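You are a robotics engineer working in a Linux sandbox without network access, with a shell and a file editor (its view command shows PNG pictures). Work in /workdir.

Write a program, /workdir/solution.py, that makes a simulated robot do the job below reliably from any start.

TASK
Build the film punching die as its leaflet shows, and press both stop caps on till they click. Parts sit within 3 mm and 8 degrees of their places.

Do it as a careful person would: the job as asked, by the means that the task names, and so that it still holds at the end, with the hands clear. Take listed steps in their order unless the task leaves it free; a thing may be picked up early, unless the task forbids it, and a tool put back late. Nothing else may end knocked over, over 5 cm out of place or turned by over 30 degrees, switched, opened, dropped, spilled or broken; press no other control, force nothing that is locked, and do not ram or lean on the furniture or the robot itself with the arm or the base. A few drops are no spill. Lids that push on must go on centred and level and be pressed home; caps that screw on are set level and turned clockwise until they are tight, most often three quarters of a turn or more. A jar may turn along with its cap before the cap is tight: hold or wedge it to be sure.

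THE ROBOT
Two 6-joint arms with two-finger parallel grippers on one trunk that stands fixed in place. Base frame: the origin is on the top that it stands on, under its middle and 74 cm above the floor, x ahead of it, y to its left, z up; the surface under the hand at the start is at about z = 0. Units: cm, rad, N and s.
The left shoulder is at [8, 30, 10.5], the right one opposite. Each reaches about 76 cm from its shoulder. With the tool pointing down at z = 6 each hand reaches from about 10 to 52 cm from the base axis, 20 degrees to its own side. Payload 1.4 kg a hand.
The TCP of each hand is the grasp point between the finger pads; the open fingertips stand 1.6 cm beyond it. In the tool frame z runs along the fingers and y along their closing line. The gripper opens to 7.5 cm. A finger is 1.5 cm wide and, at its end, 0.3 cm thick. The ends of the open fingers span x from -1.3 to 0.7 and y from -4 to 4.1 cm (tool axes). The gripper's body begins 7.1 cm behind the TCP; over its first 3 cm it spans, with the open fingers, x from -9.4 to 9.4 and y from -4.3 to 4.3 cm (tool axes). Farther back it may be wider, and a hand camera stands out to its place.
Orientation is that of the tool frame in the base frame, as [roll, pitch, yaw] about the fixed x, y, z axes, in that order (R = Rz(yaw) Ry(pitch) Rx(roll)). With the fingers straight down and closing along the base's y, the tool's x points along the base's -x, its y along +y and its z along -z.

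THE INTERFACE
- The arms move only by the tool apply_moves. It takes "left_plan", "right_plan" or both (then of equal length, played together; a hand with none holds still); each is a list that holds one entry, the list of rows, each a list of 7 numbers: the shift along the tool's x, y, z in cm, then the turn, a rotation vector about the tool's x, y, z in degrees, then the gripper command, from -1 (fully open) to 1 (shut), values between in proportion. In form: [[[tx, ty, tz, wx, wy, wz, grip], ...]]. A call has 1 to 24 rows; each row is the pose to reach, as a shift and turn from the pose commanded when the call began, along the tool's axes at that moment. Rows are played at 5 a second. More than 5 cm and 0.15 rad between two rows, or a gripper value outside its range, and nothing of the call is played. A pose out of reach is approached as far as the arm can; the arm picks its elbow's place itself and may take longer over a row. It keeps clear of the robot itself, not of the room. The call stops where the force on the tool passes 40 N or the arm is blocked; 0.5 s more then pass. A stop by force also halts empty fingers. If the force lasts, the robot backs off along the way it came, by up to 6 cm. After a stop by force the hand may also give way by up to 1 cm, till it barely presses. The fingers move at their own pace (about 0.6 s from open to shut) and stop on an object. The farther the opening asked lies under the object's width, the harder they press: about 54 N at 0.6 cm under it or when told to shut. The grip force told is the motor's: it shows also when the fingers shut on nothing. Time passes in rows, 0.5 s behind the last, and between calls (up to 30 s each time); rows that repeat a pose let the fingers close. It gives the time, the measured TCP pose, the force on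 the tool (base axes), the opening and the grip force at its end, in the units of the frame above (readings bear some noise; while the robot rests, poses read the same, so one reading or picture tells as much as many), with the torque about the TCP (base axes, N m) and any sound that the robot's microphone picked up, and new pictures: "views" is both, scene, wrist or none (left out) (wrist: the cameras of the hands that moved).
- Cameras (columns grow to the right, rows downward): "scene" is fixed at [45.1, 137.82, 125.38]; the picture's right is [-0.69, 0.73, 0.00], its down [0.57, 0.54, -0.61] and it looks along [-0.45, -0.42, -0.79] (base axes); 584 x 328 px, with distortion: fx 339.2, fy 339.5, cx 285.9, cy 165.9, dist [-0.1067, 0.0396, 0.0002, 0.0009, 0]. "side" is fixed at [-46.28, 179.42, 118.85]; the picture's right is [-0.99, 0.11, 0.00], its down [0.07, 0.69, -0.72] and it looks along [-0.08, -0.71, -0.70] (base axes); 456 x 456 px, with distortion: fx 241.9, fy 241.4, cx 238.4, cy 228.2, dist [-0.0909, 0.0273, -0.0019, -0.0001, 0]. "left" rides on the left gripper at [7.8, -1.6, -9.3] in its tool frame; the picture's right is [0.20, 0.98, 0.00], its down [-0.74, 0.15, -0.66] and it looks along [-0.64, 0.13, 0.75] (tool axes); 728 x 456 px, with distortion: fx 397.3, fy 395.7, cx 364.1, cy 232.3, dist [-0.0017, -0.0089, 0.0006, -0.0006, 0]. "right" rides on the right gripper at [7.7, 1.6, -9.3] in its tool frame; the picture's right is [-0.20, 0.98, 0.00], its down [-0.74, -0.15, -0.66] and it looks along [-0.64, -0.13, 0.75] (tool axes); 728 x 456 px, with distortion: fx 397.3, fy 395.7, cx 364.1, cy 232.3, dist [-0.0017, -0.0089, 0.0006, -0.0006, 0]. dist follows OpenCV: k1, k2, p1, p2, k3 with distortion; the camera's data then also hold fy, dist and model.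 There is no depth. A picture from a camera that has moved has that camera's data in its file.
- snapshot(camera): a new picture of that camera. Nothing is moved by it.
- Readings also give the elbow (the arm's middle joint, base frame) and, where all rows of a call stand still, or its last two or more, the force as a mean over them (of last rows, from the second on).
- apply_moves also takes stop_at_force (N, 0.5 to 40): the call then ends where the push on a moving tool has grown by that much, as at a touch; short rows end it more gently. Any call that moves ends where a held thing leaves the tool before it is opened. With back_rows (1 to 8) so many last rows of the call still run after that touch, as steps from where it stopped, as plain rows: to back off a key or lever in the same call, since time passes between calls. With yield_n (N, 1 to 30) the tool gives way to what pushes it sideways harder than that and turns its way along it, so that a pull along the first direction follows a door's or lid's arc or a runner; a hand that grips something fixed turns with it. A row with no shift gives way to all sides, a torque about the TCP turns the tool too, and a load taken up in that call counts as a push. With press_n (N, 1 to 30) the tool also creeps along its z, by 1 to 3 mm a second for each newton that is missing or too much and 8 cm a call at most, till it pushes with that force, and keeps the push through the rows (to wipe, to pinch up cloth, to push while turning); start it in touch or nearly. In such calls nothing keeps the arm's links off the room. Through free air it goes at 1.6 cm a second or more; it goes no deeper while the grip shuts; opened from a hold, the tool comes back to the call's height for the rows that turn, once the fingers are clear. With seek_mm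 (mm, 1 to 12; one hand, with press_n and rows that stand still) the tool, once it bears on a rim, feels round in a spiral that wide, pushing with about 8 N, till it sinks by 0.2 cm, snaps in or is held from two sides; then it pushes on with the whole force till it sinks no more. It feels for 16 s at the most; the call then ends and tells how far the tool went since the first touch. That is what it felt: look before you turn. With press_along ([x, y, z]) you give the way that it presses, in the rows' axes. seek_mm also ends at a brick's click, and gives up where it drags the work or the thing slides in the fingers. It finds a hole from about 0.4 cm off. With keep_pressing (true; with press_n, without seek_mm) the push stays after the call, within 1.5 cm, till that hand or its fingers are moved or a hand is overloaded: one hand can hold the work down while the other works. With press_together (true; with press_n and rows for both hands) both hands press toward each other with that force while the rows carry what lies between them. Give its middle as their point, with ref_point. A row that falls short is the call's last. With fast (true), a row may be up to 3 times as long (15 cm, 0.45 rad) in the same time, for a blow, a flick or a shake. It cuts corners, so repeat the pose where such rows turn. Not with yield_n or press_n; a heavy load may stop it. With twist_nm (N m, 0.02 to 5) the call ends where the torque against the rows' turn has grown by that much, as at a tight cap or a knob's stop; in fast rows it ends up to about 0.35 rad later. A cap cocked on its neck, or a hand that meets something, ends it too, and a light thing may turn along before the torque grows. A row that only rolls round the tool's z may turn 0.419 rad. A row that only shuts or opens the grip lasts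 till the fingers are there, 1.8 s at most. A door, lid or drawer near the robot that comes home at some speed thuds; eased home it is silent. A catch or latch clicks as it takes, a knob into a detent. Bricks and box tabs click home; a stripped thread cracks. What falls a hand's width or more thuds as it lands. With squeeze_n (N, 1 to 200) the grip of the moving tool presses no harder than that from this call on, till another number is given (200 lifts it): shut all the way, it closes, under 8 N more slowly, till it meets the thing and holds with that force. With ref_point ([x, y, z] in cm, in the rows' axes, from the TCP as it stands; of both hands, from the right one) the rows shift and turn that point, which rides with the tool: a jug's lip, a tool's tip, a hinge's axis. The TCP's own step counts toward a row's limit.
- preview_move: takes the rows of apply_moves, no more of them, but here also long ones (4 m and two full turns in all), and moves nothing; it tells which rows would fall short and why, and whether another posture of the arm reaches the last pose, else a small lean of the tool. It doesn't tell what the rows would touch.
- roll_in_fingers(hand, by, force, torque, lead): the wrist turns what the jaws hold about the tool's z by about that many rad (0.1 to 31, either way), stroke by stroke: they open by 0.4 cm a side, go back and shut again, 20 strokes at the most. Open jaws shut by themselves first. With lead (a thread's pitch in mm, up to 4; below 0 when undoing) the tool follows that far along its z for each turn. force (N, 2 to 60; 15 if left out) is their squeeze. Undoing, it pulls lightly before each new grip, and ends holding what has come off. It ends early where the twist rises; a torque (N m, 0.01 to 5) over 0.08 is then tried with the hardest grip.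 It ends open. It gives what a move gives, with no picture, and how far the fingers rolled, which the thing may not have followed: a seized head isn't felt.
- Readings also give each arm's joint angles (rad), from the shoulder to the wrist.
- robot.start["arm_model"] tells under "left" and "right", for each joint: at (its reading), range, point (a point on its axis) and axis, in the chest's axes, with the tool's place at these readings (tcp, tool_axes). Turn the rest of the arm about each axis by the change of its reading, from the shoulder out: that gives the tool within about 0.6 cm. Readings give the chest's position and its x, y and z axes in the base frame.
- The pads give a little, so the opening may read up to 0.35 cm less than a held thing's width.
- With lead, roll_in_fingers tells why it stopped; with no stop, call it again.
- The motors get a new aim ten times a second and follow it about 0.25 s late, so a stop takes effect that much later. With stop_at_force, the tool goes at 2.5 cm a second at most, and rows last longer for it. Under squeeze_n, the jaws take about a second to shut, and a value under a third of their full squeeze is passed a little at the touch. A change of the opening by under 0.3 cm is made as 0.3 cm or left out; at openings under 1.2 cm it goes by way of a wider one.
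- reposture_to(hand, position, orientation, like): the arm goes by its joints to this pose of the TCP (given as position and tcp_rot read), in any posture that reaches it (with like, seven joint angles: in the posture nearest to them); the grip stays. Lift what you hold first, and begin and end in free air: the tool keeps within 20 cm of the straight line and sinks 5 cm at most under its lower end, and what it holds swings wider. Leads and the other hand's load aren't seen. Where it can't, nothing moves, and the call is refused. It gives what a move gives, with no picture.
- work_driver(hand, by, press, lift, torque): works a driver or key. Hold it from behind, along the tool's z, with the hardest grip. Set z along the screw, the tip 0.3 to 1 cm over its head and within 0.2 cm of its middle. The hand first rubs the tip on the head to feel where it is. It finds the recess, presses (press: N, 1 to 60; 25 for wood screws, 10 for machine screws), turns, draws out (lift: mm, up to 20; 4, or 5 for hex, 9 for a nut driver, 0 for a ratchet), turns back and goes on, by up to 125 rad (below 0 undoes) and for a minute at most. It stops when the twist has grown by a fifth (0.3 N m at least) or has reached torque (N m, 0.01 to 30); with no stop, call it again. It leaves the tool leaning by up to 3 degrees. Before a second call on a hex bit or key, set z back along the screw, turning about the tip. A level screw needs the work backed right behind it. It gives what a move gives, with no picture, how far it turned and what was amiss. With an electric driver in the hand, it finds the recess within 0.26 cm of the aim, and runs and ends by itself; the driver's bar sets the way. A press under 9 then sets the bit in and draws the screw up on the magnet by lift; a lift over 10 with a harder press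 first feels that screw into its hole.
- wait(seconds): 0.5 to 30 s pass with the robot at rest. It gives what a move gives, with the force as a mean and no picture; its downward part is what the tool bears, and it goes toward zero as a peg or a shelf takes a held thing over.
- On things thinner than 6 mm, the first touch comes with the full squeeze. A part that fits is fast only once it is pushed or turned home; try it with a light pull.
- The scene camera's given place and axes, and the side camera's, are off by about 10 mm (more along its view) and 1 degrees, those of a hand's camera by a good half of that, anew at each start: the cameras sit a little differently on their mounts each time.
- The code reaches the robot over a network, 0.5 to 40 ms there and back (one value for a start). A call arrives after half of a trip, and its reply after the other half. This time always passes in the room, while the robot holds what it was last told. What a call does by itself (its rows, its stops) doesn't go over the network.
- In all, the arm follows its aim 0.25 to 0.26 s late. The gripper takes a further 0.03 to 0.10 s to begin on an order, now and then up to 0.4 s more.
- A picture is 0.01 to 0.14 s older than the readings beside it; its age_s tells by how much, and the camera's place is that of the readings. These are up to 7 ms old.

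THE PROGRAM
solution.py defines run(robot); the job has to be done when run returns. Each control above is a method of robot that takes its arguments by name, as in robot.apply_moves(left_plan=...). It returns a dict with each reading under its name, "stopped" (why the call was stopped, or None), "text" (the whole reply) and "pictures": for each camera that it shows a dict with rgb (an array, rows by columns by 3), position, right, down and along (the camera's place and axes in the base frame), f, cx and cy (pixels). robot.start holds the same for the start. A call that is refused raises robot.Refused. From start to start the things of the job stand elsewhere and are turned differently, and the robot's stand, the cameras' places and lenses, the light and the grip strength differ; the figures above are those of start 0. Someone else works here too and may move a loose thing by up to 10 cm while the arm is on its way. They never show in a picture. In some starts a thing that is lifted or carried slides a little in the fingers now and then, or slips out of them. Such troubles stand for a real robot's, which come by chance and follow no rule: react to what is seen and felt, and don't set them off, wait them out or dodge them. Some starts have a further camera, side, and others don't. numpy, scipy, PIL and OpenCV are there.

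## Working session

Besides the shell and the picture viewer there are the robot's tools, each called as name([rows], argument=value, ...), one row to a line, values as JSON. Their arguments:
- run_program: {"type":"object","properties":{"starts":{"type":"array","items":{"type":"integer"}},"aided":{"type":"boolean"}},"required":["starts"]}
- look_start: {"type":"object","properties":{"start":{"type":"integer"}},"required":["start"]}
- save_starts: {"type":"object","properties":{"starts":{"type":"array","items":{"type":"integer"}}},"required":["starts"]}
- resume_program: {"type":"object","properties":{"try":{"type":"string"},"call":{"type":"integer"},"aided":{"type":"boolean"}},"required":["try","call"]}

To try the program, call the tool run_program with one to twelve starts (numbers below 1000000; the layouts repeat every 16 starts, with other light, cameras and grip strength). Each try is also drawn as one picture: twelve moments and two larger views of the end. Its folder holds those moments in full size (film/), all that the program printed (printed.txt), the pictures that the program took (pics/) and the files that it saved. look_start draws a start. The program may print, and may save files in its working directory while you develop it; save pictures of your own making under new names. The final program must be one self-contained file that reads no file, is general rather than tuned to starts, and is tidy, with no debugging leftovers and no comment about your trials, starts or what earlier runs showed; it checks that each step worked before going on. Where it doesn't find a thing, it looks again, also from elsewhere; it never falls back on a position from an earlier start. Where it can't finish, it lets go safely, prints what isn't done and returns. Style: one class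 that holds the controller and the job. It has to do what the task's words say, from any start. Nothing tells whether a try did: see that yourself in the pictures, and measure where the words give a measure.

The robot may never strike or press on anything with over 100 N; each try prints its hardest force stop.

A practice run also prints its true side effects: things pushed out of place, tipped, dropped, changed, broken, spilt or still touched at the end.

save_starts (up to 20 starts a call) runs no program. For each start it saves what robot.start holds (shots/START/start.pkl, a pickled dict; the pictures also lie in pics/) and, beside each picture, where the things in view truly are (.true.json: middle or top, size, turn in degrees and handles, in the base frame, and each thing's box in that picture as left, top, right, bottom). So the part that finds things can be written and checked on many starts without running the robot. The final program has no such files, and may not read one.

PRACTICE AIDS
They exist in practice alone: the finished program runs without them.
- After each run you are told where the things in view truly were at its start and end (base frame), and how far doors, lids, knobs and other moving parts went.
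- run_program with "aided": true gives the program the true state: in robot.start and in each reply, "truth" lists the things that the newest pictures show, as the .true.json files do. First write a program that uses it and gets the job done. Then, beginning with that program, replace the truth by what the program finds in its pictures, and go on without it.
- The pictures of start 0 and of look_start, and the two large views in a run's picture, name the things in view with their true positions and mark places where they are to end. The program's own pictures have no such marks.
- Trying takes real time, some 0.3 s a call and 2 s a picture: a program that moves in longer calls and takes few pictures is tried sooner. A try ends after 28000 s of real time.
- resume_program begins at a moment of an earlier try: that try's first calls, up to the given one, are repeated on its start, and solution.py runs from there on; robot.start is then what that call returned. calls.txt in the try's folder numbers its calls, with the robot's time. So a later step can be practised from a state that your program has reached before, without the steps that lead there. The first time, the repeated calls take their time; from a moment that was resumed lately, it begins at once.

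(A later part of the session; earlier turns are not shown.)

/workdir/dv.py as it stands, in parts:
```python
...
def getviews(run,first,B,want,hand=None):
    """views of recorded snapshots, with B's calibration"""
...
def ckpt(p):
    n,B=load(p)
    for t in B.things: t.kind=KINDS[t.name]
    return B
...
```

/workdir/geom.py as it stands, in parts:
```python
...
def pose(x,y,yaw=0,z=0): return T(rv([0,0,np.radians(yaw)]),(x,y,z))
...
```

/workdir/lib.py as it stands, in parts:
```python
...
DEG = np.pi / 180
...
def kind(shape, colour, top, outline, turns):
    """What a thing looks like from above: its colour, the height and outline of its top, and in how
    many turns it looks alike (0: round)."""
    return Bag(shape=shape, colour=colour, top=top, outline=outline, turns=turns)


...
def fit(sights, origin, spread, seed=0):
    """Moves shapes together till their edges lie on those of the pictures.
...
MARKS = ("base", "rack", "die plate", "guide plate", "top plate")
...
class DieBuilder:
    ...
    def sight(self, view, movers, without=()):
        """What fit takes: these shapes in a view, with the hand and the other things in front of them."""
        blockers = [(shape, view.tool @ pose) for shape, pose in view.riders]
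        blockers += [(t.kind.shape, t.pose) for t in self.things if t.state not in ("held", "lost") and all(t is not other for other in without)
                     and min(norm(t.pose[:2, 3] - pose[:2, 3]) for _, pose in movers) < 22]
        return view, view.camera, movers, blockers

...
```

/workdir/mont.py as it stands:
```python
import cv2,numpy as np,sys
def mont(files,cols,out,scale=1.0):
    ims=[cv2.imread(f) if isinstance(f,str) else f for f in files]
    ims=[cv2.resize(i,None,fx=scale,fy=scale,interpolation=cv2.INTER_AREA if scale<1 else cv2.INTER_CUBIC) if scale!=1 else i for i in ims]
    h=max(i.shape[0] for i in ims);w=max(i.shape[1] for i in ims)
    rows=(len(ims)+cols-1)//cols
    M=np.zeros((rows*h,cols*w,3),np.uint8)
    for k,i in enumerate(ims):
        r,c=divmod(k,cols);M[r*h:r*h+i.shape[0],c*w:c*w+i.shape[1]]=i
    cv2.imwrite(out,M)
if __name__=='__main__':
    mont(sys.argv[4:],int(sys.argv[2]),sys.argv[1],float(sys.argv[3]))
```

```bash
cd /workdir; cat src/g_job.py; cat dbg.py ed.py build.py
```

```text
    # ------------------------------------------------------------ following the parts by sight

    def learn(self, arm):
        """A picture that also improves the calibration."""
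        view = self.look(arm)
        self.measure_marks(view, 1.7)
        self.recalibrate()
        self.settle_view(view)
        return view

    def sharpen(self, view, thing, spread):
        """Fits a standing thing, or what it stands on, anew to a picture. False if it is not there.
        A small part does not show how far away it is, so it keeps its height."""
        seen = thing.on or thing
        group = [t for t in self.things if t is seen or t.on is seen]
        movers = [t for t in group if t is seen or t.name in MARKS]
        large = seen.name in MARKS
        tilt = 0.04 * spread if large else 0.002
        turn = spread / (2 + norm(seen.kind.outline).max()) if seen.kind.turns else 1e-4
        found = fit([self.sight(view, [(t.kind.shape, t.pose) for t in movers], movers)], seen.pose,
                    np.array([spread, spread, spread if large or spread > 0.1 else 0.02, tilt, tilt, turn]))
        if found.share < FAIR_FIT:
            return False
        height = seen.pose[2, 3]
        for moved in group:
            moved.pose = found.move @ moved.pose
        if not large:
            self.slide_to(view, seen, height)
        return True

    @staticmethod
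    def slide_to(view, thing, height):
        """Shifts a thing along the line of sight to a height."""
        ray = carry(thing.pose, UP * thing.kind.top) - view.camera[:3, 3]
        thing.pose = shift(*ray * (height - thing.pose[2, 3]) / ray[2]) @ thing.pose

    def see_hold(self, view):
        """Fits the held part to a picture, also where it has slid in the fingers."""
        arm = self.arms[view.hand]
        shape, pads = arm.held.kind.shape, UP * (TOUCH - 0.8)
        ray = pads - arm.mount[:3, 3]
        along = frame((0, np.arctan2(ray[0], ray[2]), 0), pads)
        sights = [(view, arm.mount, [(shape, arm.taken)], view.riders[:1])]
        depth = 0.05 if arm.held.name in MARKS else 0.01
        best = near = fit(sights, along, np.array([0.06, 0.05, depth, 0.002, 0.002, 0.002]))
        for slide, swing in ((0.3, 0.04), (0.8, 0.2)):
            if best.share < 0.85:
                found = fit(sights, along, np.array([slide, 0.05, slide / 2, 0.002, swing, 0.002]))
                best = found if found.share > best.share + 0.12 else best
        if best.share > FAIR_FIT:
            arm.hold = best.move @ arm.taken
            arm.taken = arm.taken if best is near else arm.hold
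            view.riders[1] = (shape, arm.hold)

    def offset(self, view, goal, spread=0.1):
        """How far a picture shows the held part from a goal on the base."""
        self.see_hold(view)
        if not self.sharpen(view, self.base, spread):
            self.sharpen(view, self.base, 0.5)
        return twist(inv(self.base.pose @ goal) @ view.tool @ self.arms[view.hand].hold)[:3]

    def height_over_seat(self, arm, thing):
        """How far over its seat a picture shows a part that has been let go; None if it is not in its guide."""
        view = self.look(arm)
        thing.state, thing.on = "placed", None
        self.sharpen(view, self.base, 0.2)
        thing.pose = self.base.pose @ thing.seat
        tilt = 0.02 if thing.name in MARKS else 0.003
        found = self.fit_thing(view, thing.name, thing.pose, (0.03, 0.03, 0.4, tilt, tilt, 0.01), [thing])
        if found.share < FAIR_FIT:
            thing.state = "lost"
            return None
        thing.state, thing.on = "seated", self.base
        return found.x[2]

    # ------------------------------------------------------------ picking up and setting down

    def pick(self, thing, plan):
        arm, grasps = plan.arm, GRASPS[thing.name]
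        grasp, width, floor = grasps.poses[plan.grasp], grasps.widths[plan.grasp], RACK_TOP if thing.on else 0.0

        def tips_at(height):
            return thing.pose @ shift(z=height - grasps.height) @ grasp

        def follow(view, spread):
            if not self.sharpen(view, thing, spread) and not self.sharpen(view, thing, 0.6):
                thing.state = "lost"
                raise Setback(f"the {thing.name} is not where it was seen")
            return view

        arm.grip = grip_for(width + 1.6)
        self.come_down(arm, tips_at(floor + 0.15), plan.pick.rise)
        follow(self.learn(arm), 0.6)
        self.settle(arm, tips_at(thing.kind.top + 0.5), 0.15, 2)
        view = follow(self.look(arm), 0.2)
        self.settle(arm, tips_at(floor + 1.0), 0.15, 2)
        self.press(arm, tips_at(floor), 9)
        error = self.tool(arm)[2, 3] - tips_at(floor)[2, 3]
        if abs(error) > 1.0:
            raise Setback(f"the fingers do not get down beside the {thing.name}")
        if (thing.on or thing).name not in MARKS:
            self.slide_to(view, thing, thing.pose[2, 3] + error)
            error = 0.0
        self.lift(arm, grasps.height - floor)
        self.settle(arm, tips_at(grasps.height + error))
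        follow(self.look(arm), 0.1)
        off = twist(inv(self.tool(arm)) @ thing.pose @ grasp)
        self.open_to(arm, 0, squeeze_n=grasps.squeeze)
        if not -0.45 < arm.opening - width < 0.15:
            self.open_to(arm, width + 1.6)
            thing.state = "lost"
            raise Setback(f"the fingers did not get hold of the {thing.name}")
        # The pads square a part up and centre it; only its place and pitch between them stay as they were.
        arm.hold = arm.taken = frame((0, off[4], 0), (off[0], 0, off[2])) @ inv(grasp)
        arm.held, arm.grasp, arm.width = thing, plan.grasp, arm.opening
        thing.state, thing.on = "held", None
        self.lift(arm, plan.pick.rise)
        self.see_hold(self.look(arm))
        self.go_up(arm)

    def let_go(self, arm):
        thing, arm.held = arm.held, None
        thing.state, thing.pose = "lost", self.tool(arm) @ arm.hold
        self.open_to(arm, GRASPS[thing.name].widths[arm.grasp] + 0.7)
        return thing

    def held_as(self, plan, pose):
        """The pose that the held part has when it is laid at a pose with the planned grasp."""
        poses = GRASPS[plan.arm.held.name].poses
        return pose @ poses[plan.regrasp] @ inv(poses[plan.grasp])

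    def set_down(self, plan):
        """Stands the held part on the bench, at the planned spot."""
        arm, goal = plan.arm, self.held_as(plan, plan.place.spot)
        self.come_down(arm, goal @ inv(arm.hold), OVER_PARTS)
        self.see_hold(self.learn(arm))
        self.settle(arm, shift(z=1.0) @ goal @ inv(arm.hold))
        self.press(arm, goal @ inv(arm.hold), 8)
        thing = self.let_go(arm)
        thing.pose = flat(*thing.pose[:2, 3], yaw_of(thing.pose))
        thing.mark, thing.set_down = Bag(pose=thing.pose), True
        self.lift(arm, OVER_PARTS - GRASPS[thing.name].height)
        if self.sharpen(self.look(arm), thing, 0.4):
            thing.state = "loose"
        self.go_up(arm)

    # ------------------------------------------------------------ seating

    def enter(self, arm, goal, rise):
        """Brings the held part into its guide. Each time that it lands on the rim tells something about
        the error of the pictures, most of which lies along the line of sight; the next try allows for it."""
        def tool_at(error, height):
            return self.base.pose @ goal @ shift(*error + UP * height) @ inv(arm.hold)

        self.come_down(arm, tool_at(np.zeros(3), 0), rise + 1.2)
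        self.offset(self.learn(arm), goal, 0.3)
        ray = unit(carry(inv(arm.hold), arm.mount[:3, 3]))
        errors = self.random.normal(0, 0.06, (800, 3)) + self.random.normal(0, 0.12, (800, 1)) * ray
        errors[:200] *= 2.5
        errors = np.vstack([errors, -errors]) * (0.5 if arm.held.name in MARKS else 1)
        weights, alike = np.ones(len(errors)), caught(errors[:, None] - errors)
        for _ in range(TAPS):
            error = np.average(errors, 0, weights * alike[(alike @ weights).argmax()])
            for height in (0.6, 0.3, 0.3):
                self.settle(arm, tool_at(error, rise + height), 0.05)
                off = self.offset(self.look(arm), goal) - error
                if norm(off[:2]) < 0.08 and off[2] < rise + 0.45:
                    break
            self.press(arm, tool_at(error, rise - 0.1), 10)
            off = self.offset(self.look(arm), goal)
            if 0.3 < rise - (off - error)[2] < 0.6:
                self.press(arm, shift(z=-0.6) @ self.tool(arm), GRASPS[arm.held.name].push)
                off = self.offset(self.look(arm), goal)
            if rise - (off - error)[2] > 0.6:
                if norm((off - error)[:2]) < 0.6:
                    return off[2]
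                self.lift(arm, rise - off[2])
            below = rise - (off - errors)[:, 2]
            weights *= (1 - 0.8 * caught(off - errors)) * (0.05 + np.exp(-np.square(np.maximum(0, np.abs(below - 0.15) - 0.2) / 0.15)))
            self.lift(arm, 0.4)
        raise Setback(f"the {arm.held.name} does not go in")

    def tamp(self, arm, thing):
        """Presses a part that has been let go home with the shut fingertips."""
        top = carry(thing.pose, UP * thing.kind.shape.corners[:, 2].max())
        tool = frame(self.tool(arm)[:3, :3], top) @ shift(z=-TOUCH)
        self.settle(arm, shift(z=1.5) @ tool, 0.15, 2)
        self.open_to(arm, 0)
        self.settle(arm, shift(z=0.8) @ tool)
        self.press(arm, tool, MOST_FORCE if thing.name in TIGHT else 15)
        self.lift(arm, 1.5)
        self.open_to(arm, 4)

    def seat(self, plan, seat, rise):
        """Puts the held part on its seat, and sees (for a cap: also hears) that it is home."""
        arm, thing, grasps = plan.arm, plan.arm.held, GRASPS[plan.arm.held.name]
        goal, thing.seat, self.clicked = self.held_as(plan, seat), seat, False

        def is_home(height):
            return self.clicked if thing.name == "cap" else height < 0.25

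        height = self.enter(arm, goal, rise)
        if height > 1.5:
            self.move(arm, self.base.pose @ goal @ shift(z=0.7) @ inv(arm.hold), 0.4, stop_at_force=15)
        for force in (grasps.push, 30, MOST_FORCE) if thing.name in TIGHT else (grasps.push,):
            self.press(arm, self.base.pose @ goal @ inv(arm.hold), force)
            if is_home(self.offset(self.look(arm), goal)[2]):
                break
        self.let_go(arm)
        self.lift(arm, max(thing.kind.top + 0.6 - grasps.height, 1.5))
        height = self.height_over_seat(arm, thing)
        for _ in range(3 * (thing.name != "spring")):
            if height is not None and not is_home(height):
                self.tamp(arm, thing)
                height = self.height_over_seat(arm, thing)
        self.go_up(arm, rise)
        if height is None:
            raise Setback(f"the {thing.name} is not on its seat")
        return is_home(height)

    # ------------------------------------------------------------ the job

    def take_stock(self):
        views = self.survey()
        if not self.named("base") or not self.named("rack"):
            raise Setback("the die's base or the dowel rack is nowhere to be seen")
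        self.base, rack = self.named("base")[0], self.named("rack")[0]
        for x, y in RACK_DOWELS:
            self.add_thing("dowel", rack.pose @ shift(x, y)).on = rack
        self.find_parts(views)
        self.map_clutter(views)

    def search(self, name, effort):
        """Looks for a part: first from the stations that best see where it last was, then from all, shifted anew each time."""
        stations = [(arm, station) for arm in self.arms.values() for station in arm.stations]
        lost = self.named(name, "lost")
        if lost and not effort:
            points = np.c_[np.vstack([circle(*lost[-1].pose[:2, 3], radius) for radius in (3, 8)]), np.ones(32)]

            def worth(pair):
                arm, station = pair
                tool = true_tool(arm, overhead(*station))
                seen = in_sight(arm.view, tool @ arm.mount, points, [(hand_shape(7.5), tool)])
                return (seen / norm(points - (tool @ arm.mount)[:3, 3]) ** 2).sum()

            best = sorted(map(worth, stations))[-4]
            stations = [pair for pair in stations if worth(pair) >= best]
        views = []
        for arm in self.arms.values():
            headings = [heading for _, heading in arm.stations]
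            views += self.sweep(arm, [(side, float(np.clip(heading + (0, 0.25, -0.25)[effort % 3], min(headings), max(headings))))
                                      for owner, (side, heading) in stations if owner is arm], False)
        self.find_parts(views)

    def put_aside(self, arm):
        """Stands the held part on a free spot, to be taken anew."""
        thing = arm.held
        pick = Bag(arm=arm, costs=np.where(np.arange(len(GRASPS[thing.name].poses)) == arm.grasp, 0, np.inf), tried={arm.grasp})
        plan = self.best_pair(thing, [(pick, self.rate_spot(arm, thing, spot)) for spot in self.free_spots(thing)])
        if not plan:
            raise Setback(f"there is no room to set the {thing.name} down")
        self.set_down(plan)

    def install(self, name, seat, rise):
        """Does one step of the leaflet. True once the part is seen on its seat."""
        searches = 0
        for attempt in range(ATTEMPTS):
            try:
                for arm in self.arms.values():
                    self.go_up(arm, 3.0)
                    if arm.held:
                        self.put_aside(arm)
                while not self.named(name, "loose") and searches < SEARCHES:
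                    self.search(name, searches)
                    searches += 1
                if not self.named(name, "loose"):
                    print(f"The {name} is nowhere to be seen.")
                    return False
                place, self.whim = self.base.pose @ seat, 0.5 * attempt
                thing = min(self.named(name, "loose"), key=lambda t: norm(t.pose[:2, 3] - place[:2, 3]))
                plan = self.plan(thing, place, rise)
                if not plan:
                    thing.state = "lost"
                    raise Setback(f"no grasp reaches the {name}")
                self.pick(thing, plan)
                searches = 0
                if plan.place.spot is not None:
                    self.set_down(plan)
                else:
                    return self.seat(plan, seat, rise)
            except Setback as setback:
                print(f"Trying again: {setback}.")
        return False

    def build(self):
        todo = list(STEPS)
        try:
            self.take_stock()
            while todo and self.install(*todo[0]):
                todo.pop(0)
        except (Setback, self.robot.Refused) as trouble:
            print(f"Giving up: {trouble}.")
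        for arm in self.arms.values():
            self.go_up(arm, 3.0)
            self.play(arm, self.swing(arm, arm.aim, HOME))
        print("Not done: " + ", ".join(name for name, _, _ in todo) if todo else "The die is built and both caps have clicked.")


def run(robot):
    DieBuilder(robot).build()
"""dev hooks: logging, overlays, checkpoints"""
import sys,os,pickle,time; sys.path.insert(0,'/workdir')
from lib import *
import lib
from rec import *
np.set_printoptions(precision=2,suppress=True,linewidth=200)
LOG=[None];ROB=[None];T0=time.time()
def log(*a):
    if LOG[0] is None: LOG[0]=open('log.txt','w')
    print('[%d]'%ROB[0].n,*a,file=LOG[0],flush=True)
class Abort(BaseException): pass
NSET=[0,4]
def draw(view,cam,movers,blockers=[],scale=2,gamma=.8,im=None,col=(0,255,0)):
    if im is None:
        im=cv2.resize(np.ascontiguousarray(view.rgb[...,::-1]).clip(0,255).astype('u1'),None,fx=scale,fy=scale,interpolation=cv2.INTER_CUBIC)
        im=(255*(im/255.)**gamma).astype('u1')
    for sh,M in movers:
        P=carry(M,edge_samples(sh,carry(inv(M),cam[:3,3]))[0]);P=P[in_sight(view,cam,P,blockers,movers)]
        for p in project(view,cam,P)[0]: cv2.circle(im,tuple(np.round(((p+.5)*scale-.5)*16).astype(int)),12,col,-1,cv2.LINE_AA,4)
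    return im
def tw(x): return '(%.2f %.2f %.2f|%.1f %.1f %.1f)'%(*x[:3],*(x[3:]/DEG))
SHOW=[False];OV={}
_fit=lib.fit
def fit(sights,origin,spread,seed=0):
    f=_fit(sights,origin,spread,seed)
    if SHOW[0] and len(sights)==1:
        v,cam,mv,bl=sights[0];name=[k for k,K in KINDS.items() if K.shape is mv[0][0]]
        log('   fit',*name,tw(f.x),'%.2f/%d'%(f.share,f.count))
        n=ROB[0].n;im=OV.get(n);OV.clear();OV[n]=draw(v,cam,[(s,f.move@M) for s,M in mv],bl,im=im,col=(0,255,0) if im is None else (0,0,255))
        os.makedirs('ov',exist_ok=True);cv2.imwrite('ov/%04d.jpg'%n,OV[n],[1,92])
    return f
lib.fit=fit
def quiet(name):
    g=getattr(DieBuilder,name)
    def w(s,*a,**k):
        o=SHOW[0];SHOW[0]=False
        try: return g(s,*a,**k)
        finally: SHOW[0]=o
    setattr(DieBuilder,name,w)
for n in('survey','find_parts','measure_marks','candidates'): quiet(n)
_read=DieBuilder.read
SKIP=('left_','right_','chest','time_s','left joints','right joints','stops so far')
def read(s,r):
    _read(s,r)
    for l in r.get('text','').split('\n'):
        if l and not l.startswith(SKIP) and ROB[0] is not None: log('   >>',l.split('; the commanded')[0].replace('the force on the tool changed by as much as was asked','force'))
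DieBuilder.read=read
def checkpoint(B,name):
    r=B.robot;B.robot=None;rep=B.reply;B.reply=None;pickle.dump((ROB[0].n,B),open(f'ck_{name}.pkl','wb'));B.robot=r;B.reply=rep;log('CHECKPOINT',name)
def begin(robot,ck=None):
    robot=ROB[0]=Recorder(robot);SHOW[0]=True
    if ck is None: return DieBuilder(robot)
    robot.n,B=pickle.load(open(ck,'rb'));B.robot=robot
    for t in B.things: t.kind=KINDS[t.name]
    return B
TN={'dowel':'steel dowel','die plate':'black die plate','guide plate':'brass guide plate','spring':'yellow die spring','top plate':'red top plate','cap':'black stop cap'}
TRUTH=[None]
_look=DieBuilder.look
def look(s,arm):
    v=_look(s,arm);v.truth=TRUTH[0]=ROB[0].last.get('truth') if hasattr(ROB[0],'last') else None;return v
DieBuilder.look=look
def true_of(name,near=None):
    c=[t for t in TRUTH[0] or [] if t['name']==TN.get(name,name)]
    if not c: return None
    return min(c,key=lambda t:norm(np.array(t['centre'][:2])-near[:2])) if near is not None else c[0]
def ts(name,near):
    t=true_of(name,near)
    return '' if t is None else 'TRUE %s yaw %s tilt %s'%(t['centre'],t.get('yaw'),t.get('tilt'))
def wrap(name,before=None,after=None):
    g=getattr(DieBuilder,name,None)
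    if g is None: return
    def w(s,*a,**k):
        if before: before(s,*a,**k)
        try: r=g(s,*a,**k)
        except Setback as e:
            if not hasattr(e,'told'):
                e.told=1;log('SETBACK',e);NSET[0]+=1
                if NSET[0]>=NSET[1]: raise Abort()
            raise
        if after: after(s,r,*a,**k)
        return r
    setattr(DieBuilder,name,w)
def _inst(s,name,seat,rise):
    k=[i for i,st in enumerate(STEPS) if st[1] is seat][0];checkpoint(s,k);log('STEP',k,name,'t=%.0f real %.0f'%(ROB[0].time,time.time()-T0))
wrap('install',_inst)
def _plan(s,p,th,*a):
    if p is None: return log('PLAN none')
    g=GRASPS[th.name].poses[p.grasp]
    log('PLAN',th.name,th.pose[:2,3],p.arm.hand,'cost %.1f'%p.cost,'pitch %.2f'%np.arcsin(g[2,0]),'grasp',p.grasp,p.regrasp,'STAGE %s'%p.place.spot[:2,3] if p.place.spot is not None else '')
wrap('plan',None,_plan)
def _hold(s,arm): return tw(twist(arm.hold@GRASPS[arm.held.name].poses[arm.grasp]))
wrap('pick',None,lambda s,r,th,p:log('PICKED width %.2f'%p.arm.width,'hold',_hold(s,p.arm)))
wrap('press',lambda s,arm,tool,f:None,lambda s,r,arm,tool,f:log('  press',f,'dz %.2f'%(s.tool(arm)[2,3]-tool[2,3]),'F',arm.force))
wrap('offset',None,lambda s,r,v,goal,*a:log('  offset',r,'hold',_hold(s,s.arms[v.hand]),ts(s.arms[v.hand].held.name,(v.tool@s.arms[v.hand].hold)[:3,3])))
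wrap('enter',None,lambda s,r,*a:log('ENTERED'))
wrap('height_over_seat',None,lambda s,r,arm,th:log('HEIGHT',th.name,r if r is None else round(r,2),ts(th.name,th.pose[:3,3])))
wrap('search',lambda s,*a:log('SEARCH',*a))
wrap('put_aside',lambda s,*a:log('PUT ASIDE'))
wrap('set_down',lambda s,*a:log('SET DOWN'))
wrap('tamp',lambda s,*a:log('TAMP'));wrap('seat');wrap('come_down');wrap('go_up')
wrap('find_parts',None,lambda s,r,v:log('THINGS',[(t.name,t.state,t.pose[:2,3].round(1).tolist()) for t in s.things]))

def go(robot,ck=None,first=0,most=4):
    NSET[1]=most;B=begin(robot,ck)
    if ck:
        B.take_stock=lambda:None;lib.STEPS=STEPS[first:]
    try: B.build()
    except Abort: print('aborted')
    log('END t=%.0f real %.0f'%(ROB[0].time,time.time()-T0))
CASES=[]
def true_pose(B,name,near):
    """true pose of a part in the program's frame (upright parts: place only), by way of the base"""
    off=OFF[int(os.getcwd().split('start')[-1].split('_')[0])%16];real=flat(27.5,40.5+off)
    t=true_of(name,carry(real@inv(B.base.pose),near))
    return None if t is None else (carry(B.base.pose@inv(real),t['centre']),t)
OFF=[0,-30,-10,-30,-40,0,-20,-40,-40,-40,-10,-30,-10,-30,-40,-30]
def case(kind,B,v,**k):
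    CASES.append(dict(kind=kind,n=ROB[0].n,hand=v.hand,mount=B.arms[v.hand].mount,tool=v.tool,opening=v.opening,joints=v.joints,**k))
def _c_off(s,r,v,goal,*a):
    A=s.arms[v.hand];case('hold',s,v,name=A.held.name,first=A.first,hold=A.hold,grasp=GRASPS[A.held.name].poses[A.grasp],true=true_pose(s,A.held.name,(v.tool@A.hold)[:3,3]),off=r)
wrap('offset',None,_c_off)
def _c_see(s,v):
    A=s.arms[v.hand]
    if getattr(A,'first_of',None) is not A.width or not hasattr(A,'first'): A.first,A.first_of=A.taken,A.width
wrap('see_hold',_c_see)
LASTV=[None]
wrap('look',None,lambda s,v,arm:LASTV.__setitem__(0,v))
def _c_h(s,r,arm,th):
    case('seated',s,LASTV[0],name=th.name,pose=th.pose,true=true_pose(s,th.name,th.pose[:3,3]),things=[(t.name,t.pose) for t in s.things if t is not th and t.state not in('lost','held')],r=r)
wrap('height_over_seat',None,_c_h)
_go=go
def go(*a,**k):
    try: _go(*a,**k)
    finally: pickle.dump(CASES,open('cases.pkl','wb'))
import re
def sub(f,a,b,n=1):
    p='/workdir/src/'+f;s=open(p).read();assert s.count(a)>=1,(f,a);assert n==0 or s.count(a)==n,(f,a,s.count(a));open(p,'w').write(s.replace(a,b))
def fn(f,name,new):
    """replace a whole function or method"""
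    p='/workdir/src/'+f;s=open(p).read()
    m=re.search(r'^( *)def '+name+r'\(.*?(?=\n+\1(def |@|# ---)|\n\n+[^ \n]|\n*\Z)',s,re.S|re.M);assert m,(f,name)
    a=m.start()
    if not new.strip():
        open(p,'w').write(s[:a].rstrip('\n')+s[m.end():]);return
    open(p,'w').write(s[:a]+new.strip('\n')+s[m.end():])
import glob,sys
src=''.join(open(f).read() for f in sorted(glob.glob('/workdir/src/*.py')))
open('/workdir/lib.py','w').write(src)
```

```bash
cd /workdir; ls runs | tail -12; for k in base rack dowel "pilot punch" "square punch" "window punch" spring cap "die plate" "guide plate" "top plate"; do echo -n "$k: "; cat runs/021_*/log.txt runs/020_*/log.txt | grep "fit $k (" | sed 's/.*) //; s/\/.*//' | python3 -c "
import sys,numpy as np
a=np.array([float(x) for x in sys.stdin]);print(len(a),np.percentile(a,[2,10,25,50,75,90]).round(2))"; done; grep -n "" runs/021_start5/log.txt | sed -n '/\[35[0-9]\]/,/\[380\]/p' | cut -c1-170 | head -70
```

```text
014_start0
014_start7
015_start2
016_start2
017_start2
018_start2
019_start1
020_start1
021_start0
021_start11
021_start2
021_start5
base: 348 [0.51 0.87 0.9  0.93 0.95 0.97]
rack: 30 [0.97 0.97 0.98 0.99 0.99 0.99]
dowel: 218 [0.42 0.55 0.65 0.74 0.79 0.85]
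pilot punch: 186 [0.48 0.67 0.72 0.79 0.81 0.83]
square punch: 67 [0.65 0.7  0.74 0.86 0.91 0.92]
window punch: 52 [0.75 0.82 0.86 0.9  0.92 0.95]
spring: 129 [0.56 0.69 0.72 0.77 0.82 0.86]
cap: 129 [0.49 0.69 0.75 0.78 0.82 0.87]
die plate: 44 [0.87 0.89 0.93 0.95 0.96 0.97]
guide plate: 53 [0.9  0.91 0.93 0.96 0.97 0.99]
top plate: 36 [0.91 0.92 0.99 1.   1.   1.  ]
348:[350]    fit pilot punch (0.03 -0.02 0.00|0.0 0.0 -0.0) 0.80/51
349:[350]    fit pilot punch (0.02 -0.02 0.03|0.0 0.4 -0.0) 0.81/51
350:[350]    fit pilot punch (0.02 -0.02 0.05|0.0 0.5 0.0) 0.81/51
351:[350]    fit base (-0.02 0.07 0.05|-0.1 -0.0 0.2) 0.90/264
352:[350]   offset [-0.3   0.01  1.83] hold (-0.76 0.13 0.44|-0.1 4.2 0.0) TRUE [28.8, 43.2, 6.1] yaw -163.0 tilt 4
353:[354]    fit pilot punch (0.03 -0.02 -0.00|0.0 0.0 -0.0) 0.82/50
354:[354]    fit pilot punch (0.02 -0.03 0.00|0.0 0.3 0.0) 0.84/51
355:[354]    fit pilot punch (0.03 -0.03 -0.02|0.0 0.2 -0.0) 0.83/50
356:[354]    fit base (-0.03 0.05 -0.02|0.0 -0.3 0.1) 0.89/265
357:[354]   offset [-0.3  -0.06  1.99] hold (-0.76 0.13 0.44|-0.1 4.2 0.0) TRUE [28.9, 43.2, 6.3] yaw -162.0 tilt 4
358:[355]    >> stopped in row 10 (left hand): force
359:[356]    >> stopped in row 6 (left hand): force
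360:[356]   press 10 dz -0.16 F [-1.8 -0.2 -0.1]
361:[357]    fit pilot punch (0.03 -0.02 0.00|-0.0 0.0 0.0) 0.84/50
362:[357]    fit pilot punch (0.02 -0.02 0.04|-0.0 0.3 0.0) 0.84/51
363:[357]    fit pilot punch (0.02 -0.02 0.06|-0.0 0.4 0.0) 0.84/51
364:[357]    fit base (-0.08 0.15 -0.14|0.2 -0.1 -0.3) 0.85/221
365:[357]   offset [-0.41  0.01  1.51] hold (-0.76 0.13 0.44|-0.1 4.2 0.0) TRUE [28.8, 43.2, 5.7] yaw -162.0 tilt 4
366:[361]    fit pilot punch (0.03 -0.02 0.00|0.0 0.0 -0.0) 0.80/51
367:[361]    fit pilot punch (0.02 -0.02 0.02|0.0 0.2 0.0) 0.82/50
368:[361]    fit pilot punch (0.02 -0.02 0.04|-0.0 0.2 0.0) 0.81/50
369:[361]    fit base (-0.28 -0.01 -0.29|0.0 -0.6 0.4) 0.77/155
370:[361]   offset [-0.19 -0.36  2.34] hold (-0.76 0.13 0.44|-0.1 4.2 0.0) TRUE [28.6, 43.6, 6.2] yaw -162.0 tilt 4
371:[365]    fit pilot punch (0.02 -0.03 0.00|0.0 -0.0 -0.0) 0.72/50
372:[365]    fit pilot punch (0.03 -0.00 0.21|-0.0 -0.4 0.0) 0.79/51
373:[365]    fit pilot punch (0.02 0.01 0.26|-0.0 -0.3 0.0) 0.78/54
374:[365]    fit base (0.03 0.11 0.30|0.1 0.2 0.8) 0.40/245
375:[365]    fit base (-0.10 -0.19 0.64|-1.2 -1.3 2.2) 0.52/241
376:[365]   offset [-0.01 -0.24  1.58] hold (-0.77 0.12 0.43|-0.1 4.1 0.0) TRUE [28.5, 43.7, 5.4] yaw -162.0 tilt 3
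377:[368]    fit pilot punch (0.02 -0.05 0.00|-0.0 -0.0 0.0) 0.76/52
378:[368]    fit pilot punch (0.02 -0.01 0.18|-0.0 -0.3 0.0) 0.81/52
379:[368]    fit pilot punch (0.02 0.01 0.27|-0.0 -0.0 0.0) 0.79/53
380:[368]    fit base (0.01 -0.00 0.32|-0.0 0.3 0.7) 0.41/246
381:[368]    fit base (-0.09 -0.28 0.69|-1.1 -1.3 1.8) 0.51/241
382:[368]   offset [-0.08 -0.21  1.61] hold (-0.77 0.10 0.43|-0.1 4.1 0.0) TRUE [28.5, 43.7, 5.4] yaw -162.0 tilt 4
383:[369]    >> stopped in row 13 (left hand): force
384:[370]    >> stopped in row 7 (left hand): force
385:[370]   press 10 dz -0.90 F [-1.2 -1.  -0.3]
386:[371]    fit pilot punch (0.03 -0.07 0.00|0.0 0.0 -0.0) 0.68/52
387:[371]    fit pilot punch (0.02 -0.07 -0.06|0.0 0.9 -0.0) 0.66/52
388:[371]    fit pilot punch (0.01 -0.06 0.02|0.0 0.6 -0.0) 0.68/52
389:[371]    fit base (0.05 0.07 0.19|-0.1 0.2 1.4) 0.48/243
390:[371]    fit base (0.24 -0.16 0.36|-0.3 -1.7 1.3) 0.45/239
391:[371]   offset [ 0.02 -0.19  0.37] hold (-0.76 0.08 0.44|-0.0 4.2 0.0) TRUE [28.4, 43.7, 4.2] yaw -162.0 tilt 4
392:[371] ENTERED
393:[372]    >> stopped in row 8 (left hand): force
394:[373]    >> stopped in row 9 (left hand): force
395:[374]    >> stopped in row 10 (left hand): force
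396:[374]   press 12 dz 0.47 F [ 0.  -0.9  0.3]
397:[375]    fit pilot punch (0.07 -0.04 -0.00|0.0 -0.1 -0.0) 0.53/54
398:[375]    fit pilot punch (-0.07 -0.07 0.04|0.0 3.3 -0.0) 0.73/51
399:[375]    fit pilot punch (-0.06 -0.06 0.08|0.0 3.4 -0.0) 0.74/50
400:[375]    fit base (0.12 0.12 0.21|-0.0 0.0 1.5) 0.50/242
401:[375]    fit base (0.20 -0.04 0.31|-0.2 -0.7 1.6) 0.46/241
402:[375]   offset [ 0.1  -0.26  0.32] hold (-0.91 0.08 0.46|-0.0 7.4 0.0) TRUE [28.4, 43.7, 4.2] yaw -162.0 tilt 0
403:[378]    fit base (-0.49 0.10 -0.42|-0.1 1.2 1.3) 0.41/243
404:[378]    fit pilot punch (0.00 -0.01 0.81|0.0 0.0 -0.0) 0.51/41
405:[378] HEIGHT pilot punch None TRUE [28.4, 43.7, 4.2] yaw -162.0 tilt 0
406:[380] SETBACK the pilot punch is not on its seat
```

```bash
cd /workdir; cat dv.py replay.py sm.py rec.py; cat lg
```

```text
"""offline helpers"""
import sys,os,pickle,glob,time
sys.path.insert(0,'/workdir'); exec(open('/workdir/build.py').read())
from lib import *
import lib
from mont import mont
np.set_printoptions(precision=2,suppress=True,linewidth=200)
def load(p): return pickle.load(open(p,'rb'))
OFF=[0,-30,-10,-30,-40,0,-20,-40,-40,-40,-10,-30,-10,-30,-40,-30]
TR=load('/workdir/truth.pkl')
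def tool(r,h): return frame(Rotation.from_euler('xyz',r[h+'_tcp_rot']).as_matrix(),r[h+'_position'])
def mkview(r,h):
    v=new_view(r['pictures'][h]);vars(v).update(hand=h,tool=tool(r,h),joints=np.array(r[h+'_joint angles'])[JOINTS],opening=r[h+'_gripper_width'],tag=r.get('tag'));return v
def views(D,tag=None): return [mkview(r,h) for r in D['log'] if tag is None or r.get('tag')==tag for h in r.get('pictures',{}) if h in HANDS]
def draw(view,cam,movers,blockers=[],scale=2,gamma=.8,im=None,col=(0,255,0)):
    if im is None:
        im=cv2.resize(np.ascontiguousarray(view.rgb[...,::-1]).clip(0,255).astype('u1'),None,fx=scale,fy=scale,interpolation=cv2.INTER_CUBIC)
        im=(255*(im/255.)**gamma).astype('u1')
    for sh,M in movers:
        P=carry(M,edge_samples(sh,carry(inv(M),cam[:3,3]))[0]);P=P[in_sight(view,cam,P,blockers,movers)]
        for p in project(view,cam,P)[0]: cv2.circle(im,tuple(np.round(((p+.5)*scale-.5)*16).astype(int)),12,col,-1,cv2.LINE_AA,4)
    return im
def allpts(cam,movers):
    P=[];W=[]
    for sh,M in movers:
        p,w=edge_samples(sh,carry(inv(M),cam[:3,3]));P.append(carry(M,p));W.append(w@M[:3,:3].T)
    return np.vstack(P),np.vstack(W)
def tune(sets,g,free,widths=(3,2,2,1.2,1.2,.8,.8,.8),gprior=.3):
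    """sets: Bag(sights=fn(g)->[(view,cam,movers,blockers)], origin, spread, x)"""
    g0=dict(g)
    for width in widths:
        n=len(free);H=np.eye(n)/gprior**2;b=np.array([g0[k]-g[k] for k in free])/gprior**2;keep=[];res=[]
        for S in sets:
            move=S.origin@untwist(S.x)@inv(S.origin);Js=[];Gs=[];ms=[];ws=[]
            base=S.sights(g);pert=[]
            for k in free:
                for d in(1e-3,-1e-3):
                    p=S.sights({**g,k:g[k]+d})
                    if all(sum(len(s.points)+sum(len(r[3]) for r in s.rods) for s,_ in a[2])==sum(len(s.points)+sum(len(r[3]) for r in s.rods) for s,_ in c[2]) for a,c in zip(p,base)): break
                else: p=base
                pert.append((p,d))
            for i,(v,cam,mv,bl) in enumerate(base):
                mv=[(s,move@M) for s,M in mv];J,place,st=edge_profiles(v,cam,mv,bl,move@S.origin,int(3*width)+2)
                if not len(J): continue
                P,W=allpts(cam,mv);seen=in_sight(v,cam,P,bl,mv);uv=project(v,cam,P[seen])[0];t=unit(project(v,cam,P[seen]+.01*W[seen])[0]-uv);nn=np.c_[-t[:,1],t[:,0]]
                Gs.append(np.array([((project(v,cam,allpts(cam,[(s,move@M) for s,M in p[i][2]])[0][seen])[0]-uv)*nn).sum(1)/d for p,d in pert]).reshape(n,len(uv)).T)
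                pick=np.arange(len(place)),(st*np.exp(-.5*(place/(1.5*width))**2)).argmax(1)
                Js.append(J);ms.append(place[pick]);ws.append(st[pick]/(1+(place[pick]/width)**2)**2/.25)
            if not Js: continue
            J=np.vstack(Js);G=np.vstack(Gs);m=np.concatenate(ms);w=np.concatenate(ws);Pr=np.diag(1/np.square(S.spread))
            A=np.linalg.inv(J.T@(J*w[:,None])+Pr);B=J.T@(G*w[:,None]);c=J.T@(w*m)-Pr@S.x
            H+=G.T@(G*w[:,None])-B.T@A@B;b+=G.T@(w*m)-B.T@A@c;keep.append((S,A,B,c));res.append(np.abs(m));S.share=np.mean(np.exp(-.5*(m/.7)**2)*(w>0))
        d=np.linalg.solve(H,b) if n else np.zeros(0)
        for k,x in zip(free,d): g[k]=float(g[k]+x)
        for S,A,B,c in keep: S.x=S.x+A@(c-B@d)
    print('median miss',np.median(np.concatenate(res)),{k:(round(g[k],3),round(float(s),3)) for k,s in zip(free,np.sqrt(np.diag(np.linalg.inv(H))))})
    return g
from rec import calls
def getviews(run,first,B,want,hand=None):
    """views of recorded snapshots, with B's calibration"""
    it=calls(glob.glob('/workdir/runs/'+run+'*')[0]);next(it);out={};q={};op={}
    for n,(name,k,r) in enumerate(it,first+1):
        if not isinstance(r,dict): continue
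        for h in HANDS:
            if h+'_position' in r:
                a=B.arms[h];q[h]=(tool(r,h),np.array(r[h+'_joint angles'])[JOINTS]);op[h]=r[h+'_gripper_width']
        if name=='snapshot' and (want is None or n in want):
            h=k['camera'];a=B.arms[h];v=new_view(r['pictures'][h]);v.hand=h;v.joints=inverse(a,*q[h],a.low-.1,a.high+.1)[0];v.opening=op[h];v.labels=None
            v.riders=[(hand_shape(v.opening+.1),np.eye(4))];B.settle_view(v);v.truth=r.get('truth');out[n]=v
    return out
def ckpt(p):
    n,B=load(p)
    for t in B.things: t.kind=KINDS[t.name]
    return B
def cases(pat,want=lambda c:True):
    out=[]
    for d in sorted(glob.glob('/workdir/runs/'+pat)):
        if not os.path.exists(d+'/cases.pkl'): continue
        C={}
        for c in load(d+'/cases.pkl'):
            if want(c): C.setdefault(c['n'],[]).append(c)
        if not C: continue
        for n,c in enumerate(calls(d)):
            for k in C.get(n,()):
                k=Bag(**k);k.run=d.split('/')[-1];k.pic=c[2]['pictures'][k.hand];out.append(k)
    return out
def centre_of(name): return {'dowel':2,'spring':1.9,'cap':.9,'die plate':.5,'guide plate':.4,'top plate':.6}.get(name,1.7)
def zoom(v,cam,p,movers,half=30,scale=5,bl=[]):
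    c=project(v,cam,np.array([p]))[0][0].astype(int);im=draw(v,cam,movers,bl,scale=scale);im=cv2.copyMakeBorder(im,*[half*scale]*4,0)
    return im[c[1]*scale:(c[1]+2*half)*scale,c[0]*scale:(c[0]+2*half)*scale].copy()
import sys,os; sys.path.insert(0,'/workdir')
d=sys.argv[1];os.makedirs('/tmp/rp/'+d,exist_ok=True);os.chdir('/tmp/rp/'+d)
import dbg,rec
from dbg import *
class R(Replay):
    def __init__(s,d): Replay.__init__(s,d);s.last={};s.time=0
    def __getattr__(s,name):
        f=Replay.__getattr__(s,name)
        def call(**k):
            r=f(**k);s.last=r;s.time=r.get('time_s',s.time);return r
        return call
dbg.Recorder=lambda r:r;dbg.draw=lambda *a,**k:np.zeros((8,8,3),'u1')
try: go(R('/workdir/runs/'+d),most=99)
except End as e: print(e)
print(d,ROB[0].n,len(CASES));os.system(f'cp cases.pkl /workdir/runs/{d}/cases.pkl')
"""summary of runs: sm.py RUN"""
import sys,glob,re
for d in sorted(glob.glob('/workdir/runs/'+sys.argv[1]+'*'),key=lambda d:int(d.split('start')[1])):
    try: L=open(d+'/log.txt').read().split('\n')
    except OSError: continue
    out=[];cur=''
    for l in L:
        n=l.split(']')[0][1:]
        if ' STEP ' in l: out.append(cur);cur=l.split()[2]+':';taps=0
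        elif ' PLAN ' in l: cur+=('L' if ' left ' in l else 'R' if ' right ' in l else '?')+('s' if 'STAGE' in l else '')+('p%s'%m[1] if (m:=re.search(r'pitch (-?0\.[1-9])',l)) else '');taps=0
        elif 'press 9 ' in l: cur+='(%s)'%re.search(r'dz (\S+)',l)[1].replace('0.','.')
        elif 'press 10 ' in l: taps+=1
        elif 'ENTERED' in l: cur+='t%d'%taps
        elif ' HEIGHT ' in l: cur+='h'+re.search(r'HEIGHT \D+ (None|\S+)',l)[1].replace('0.','.') if 'None' not in l else 'hNONE'
        elif 'SETBACK' in l: cur+=' <%s %s> '%(n,l.split('SETBACK the ')[-1])
        elif re.search('SEARCH|TAMP|PUT ASIDE|RAISE',l): cur+=' '+l.split()[1]+'@'+n+' '
        elif '>> ' in l and not re.search(r': force$|heard: snap$',l): cur+=' {%s %s} '%(n,l.split('>> ')[1][:70])
        elif ' END ' in l: cur+=' '+l
    print(d.split('/')[-1],' '.join(out+[cur]))
"""recorder and replayer of robot calls"""
import pickle,time,numpy as np
class Recorder:
    def __init__(s,robot,path='calls.pkl'):
        s._r=robot;s.start=robot.start;s.Refused=robot.Refused;s.f=open(path,'wb');pickle.dump(robot.start,s.f);s.n=0;s.last={};s.time=0
    def __getattr__(s,name):
        def call(**k):
            try: r=getattr(s._r,name)(**k)
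            except s.Refused as e: r=e
            s.n+=1;pickle.dump((name,k,r if isinstance(r,dict) else str(r)),s.f);s.f.flush()
            if not isinstance(r,dict): raise r
            s.last=r;s.time=r.get('time_s',s.time)
            return r
        return call
class End(BaseException): pass
def calls(d):
    f=open(d+'/calls.pkl','rb');yield pickle.load(f)
    while True:
        try: yield pickle.load(f)
        except EOFError: return
class Replay:
    class Refused(Exception): pass
    def __init__(s,d,strict=False): s.it=calls(d);s.start=next(s.it);s.n=0;s.strict=strict
    def __getattr__(s,name):
        def call(**k):
            while True:
                c=next(s.it,None);s.n+=1
                if c is None: raise End('end of record')
                if c[0]==name: break
                if c[0]=='preview_move': continue
                raise End(f'call {s.n}: {name} asked, {c[0]} recorded')
            if isinstance(c[2],str): raise s.Refused(c[2])
            return c[2]
        return call
#!/bin/bash
# lg RUN [pattern to drop]
grep -v -E "   fit|>> stopped.*: force|CHECKPOINT${2:+|$2}" runs/$1*/log.txt -h | cut -c1-${W:-170}
```

```bash
cd /workdir; cat > t3.py <<'E'
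from dv import *
B=ckpt('runs/021_start5/ck_4.pkl')
V=getviews('021_start5',0,B,{354,357,361,365,368,371,375,378})
base=B.base;group=[t for t in B.things if t is base or t.on is base];movers=[t for t in group if t.name in MARKS]
P0={id(t):t.pose.copy() for t in group}
for n,v in V.items():
    out=[]
    for wide,seed in ((.1,0),(.3,0),(.6,1),(.6,2),(1.,3),(1.,4)):
        t0=time.time()
        f=fit([B.sight(v,[(t.kind.shape,t.pose) for t in movers],movers)],base.pose,np.array([wide]*3+[.04*wide]*2+[wide/12]),seed)
        out.append('%.2f/%d'%(f.share,f.count))
        if seed==0 and wide==.1 or f.share>best.share: best=f
    print(n,out,best.x[:3],best.x[3:]/DEG,'%.2fs'%(time.time()-t0))
E
python3 t3.py
```

```text
354 ['0.85/300', '0.86/299', '0.85/300', '0.85/300', '0.85/300', '0.85/300'] [-0.15 -0.11  0.05] [0.51 0.18 0.08] 0.06s
357 ['0.83/301', '0.83/302', '0.83/302', '0.84/301', '0.84/301', '0.83/301'] [-0.1  -0.12  0.01] [0.59 0.18 0.04] 0.05s
361 ['0.85/287', '0.85/285', '0.85/286', '0.86/286', '0.86/286', '0.86/286'] [-0.08 -0.08  0.03] [0.44 0.16 0.22] 0.06s
365 ['0.83/292', '0.83/291', '0.84/293', '0.84/293', '0.84/293', '0.83/293'] [-0.11 -0.08  0.04] [ 0.64  0.12 -0.03] 0.05s
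368 ['0.83/294', '0.82/295', '0.82/294', '0.83/294', '0.83/294', '0.83/294'] [-0.11 -0.19  0.07] [ 0.51  0.1  -0.16] 0.06s
371 ['0.87/294', '0.87/294', '0.87/294', '0.87/294', '0.87/294', '0.87/294'] [-0.16 -0.16  0.05] [0.53 0.21 0.08] 0.06s
375 ['0.89/289', '0.89/289', '0.89/289', '0.89/288', '0.89/289', '0.89/289'] [-0.09 -0.13  0.07] [ 0.43 -0.11  0.23] 0.05s
378 ['0.89/269', '0.90/269', '0.90/269', '0.90/269', '0.89/269', '0.90/269'] [-0.14 -0.14  0.07] [0.59 0.03 0.14] 0.05s
```

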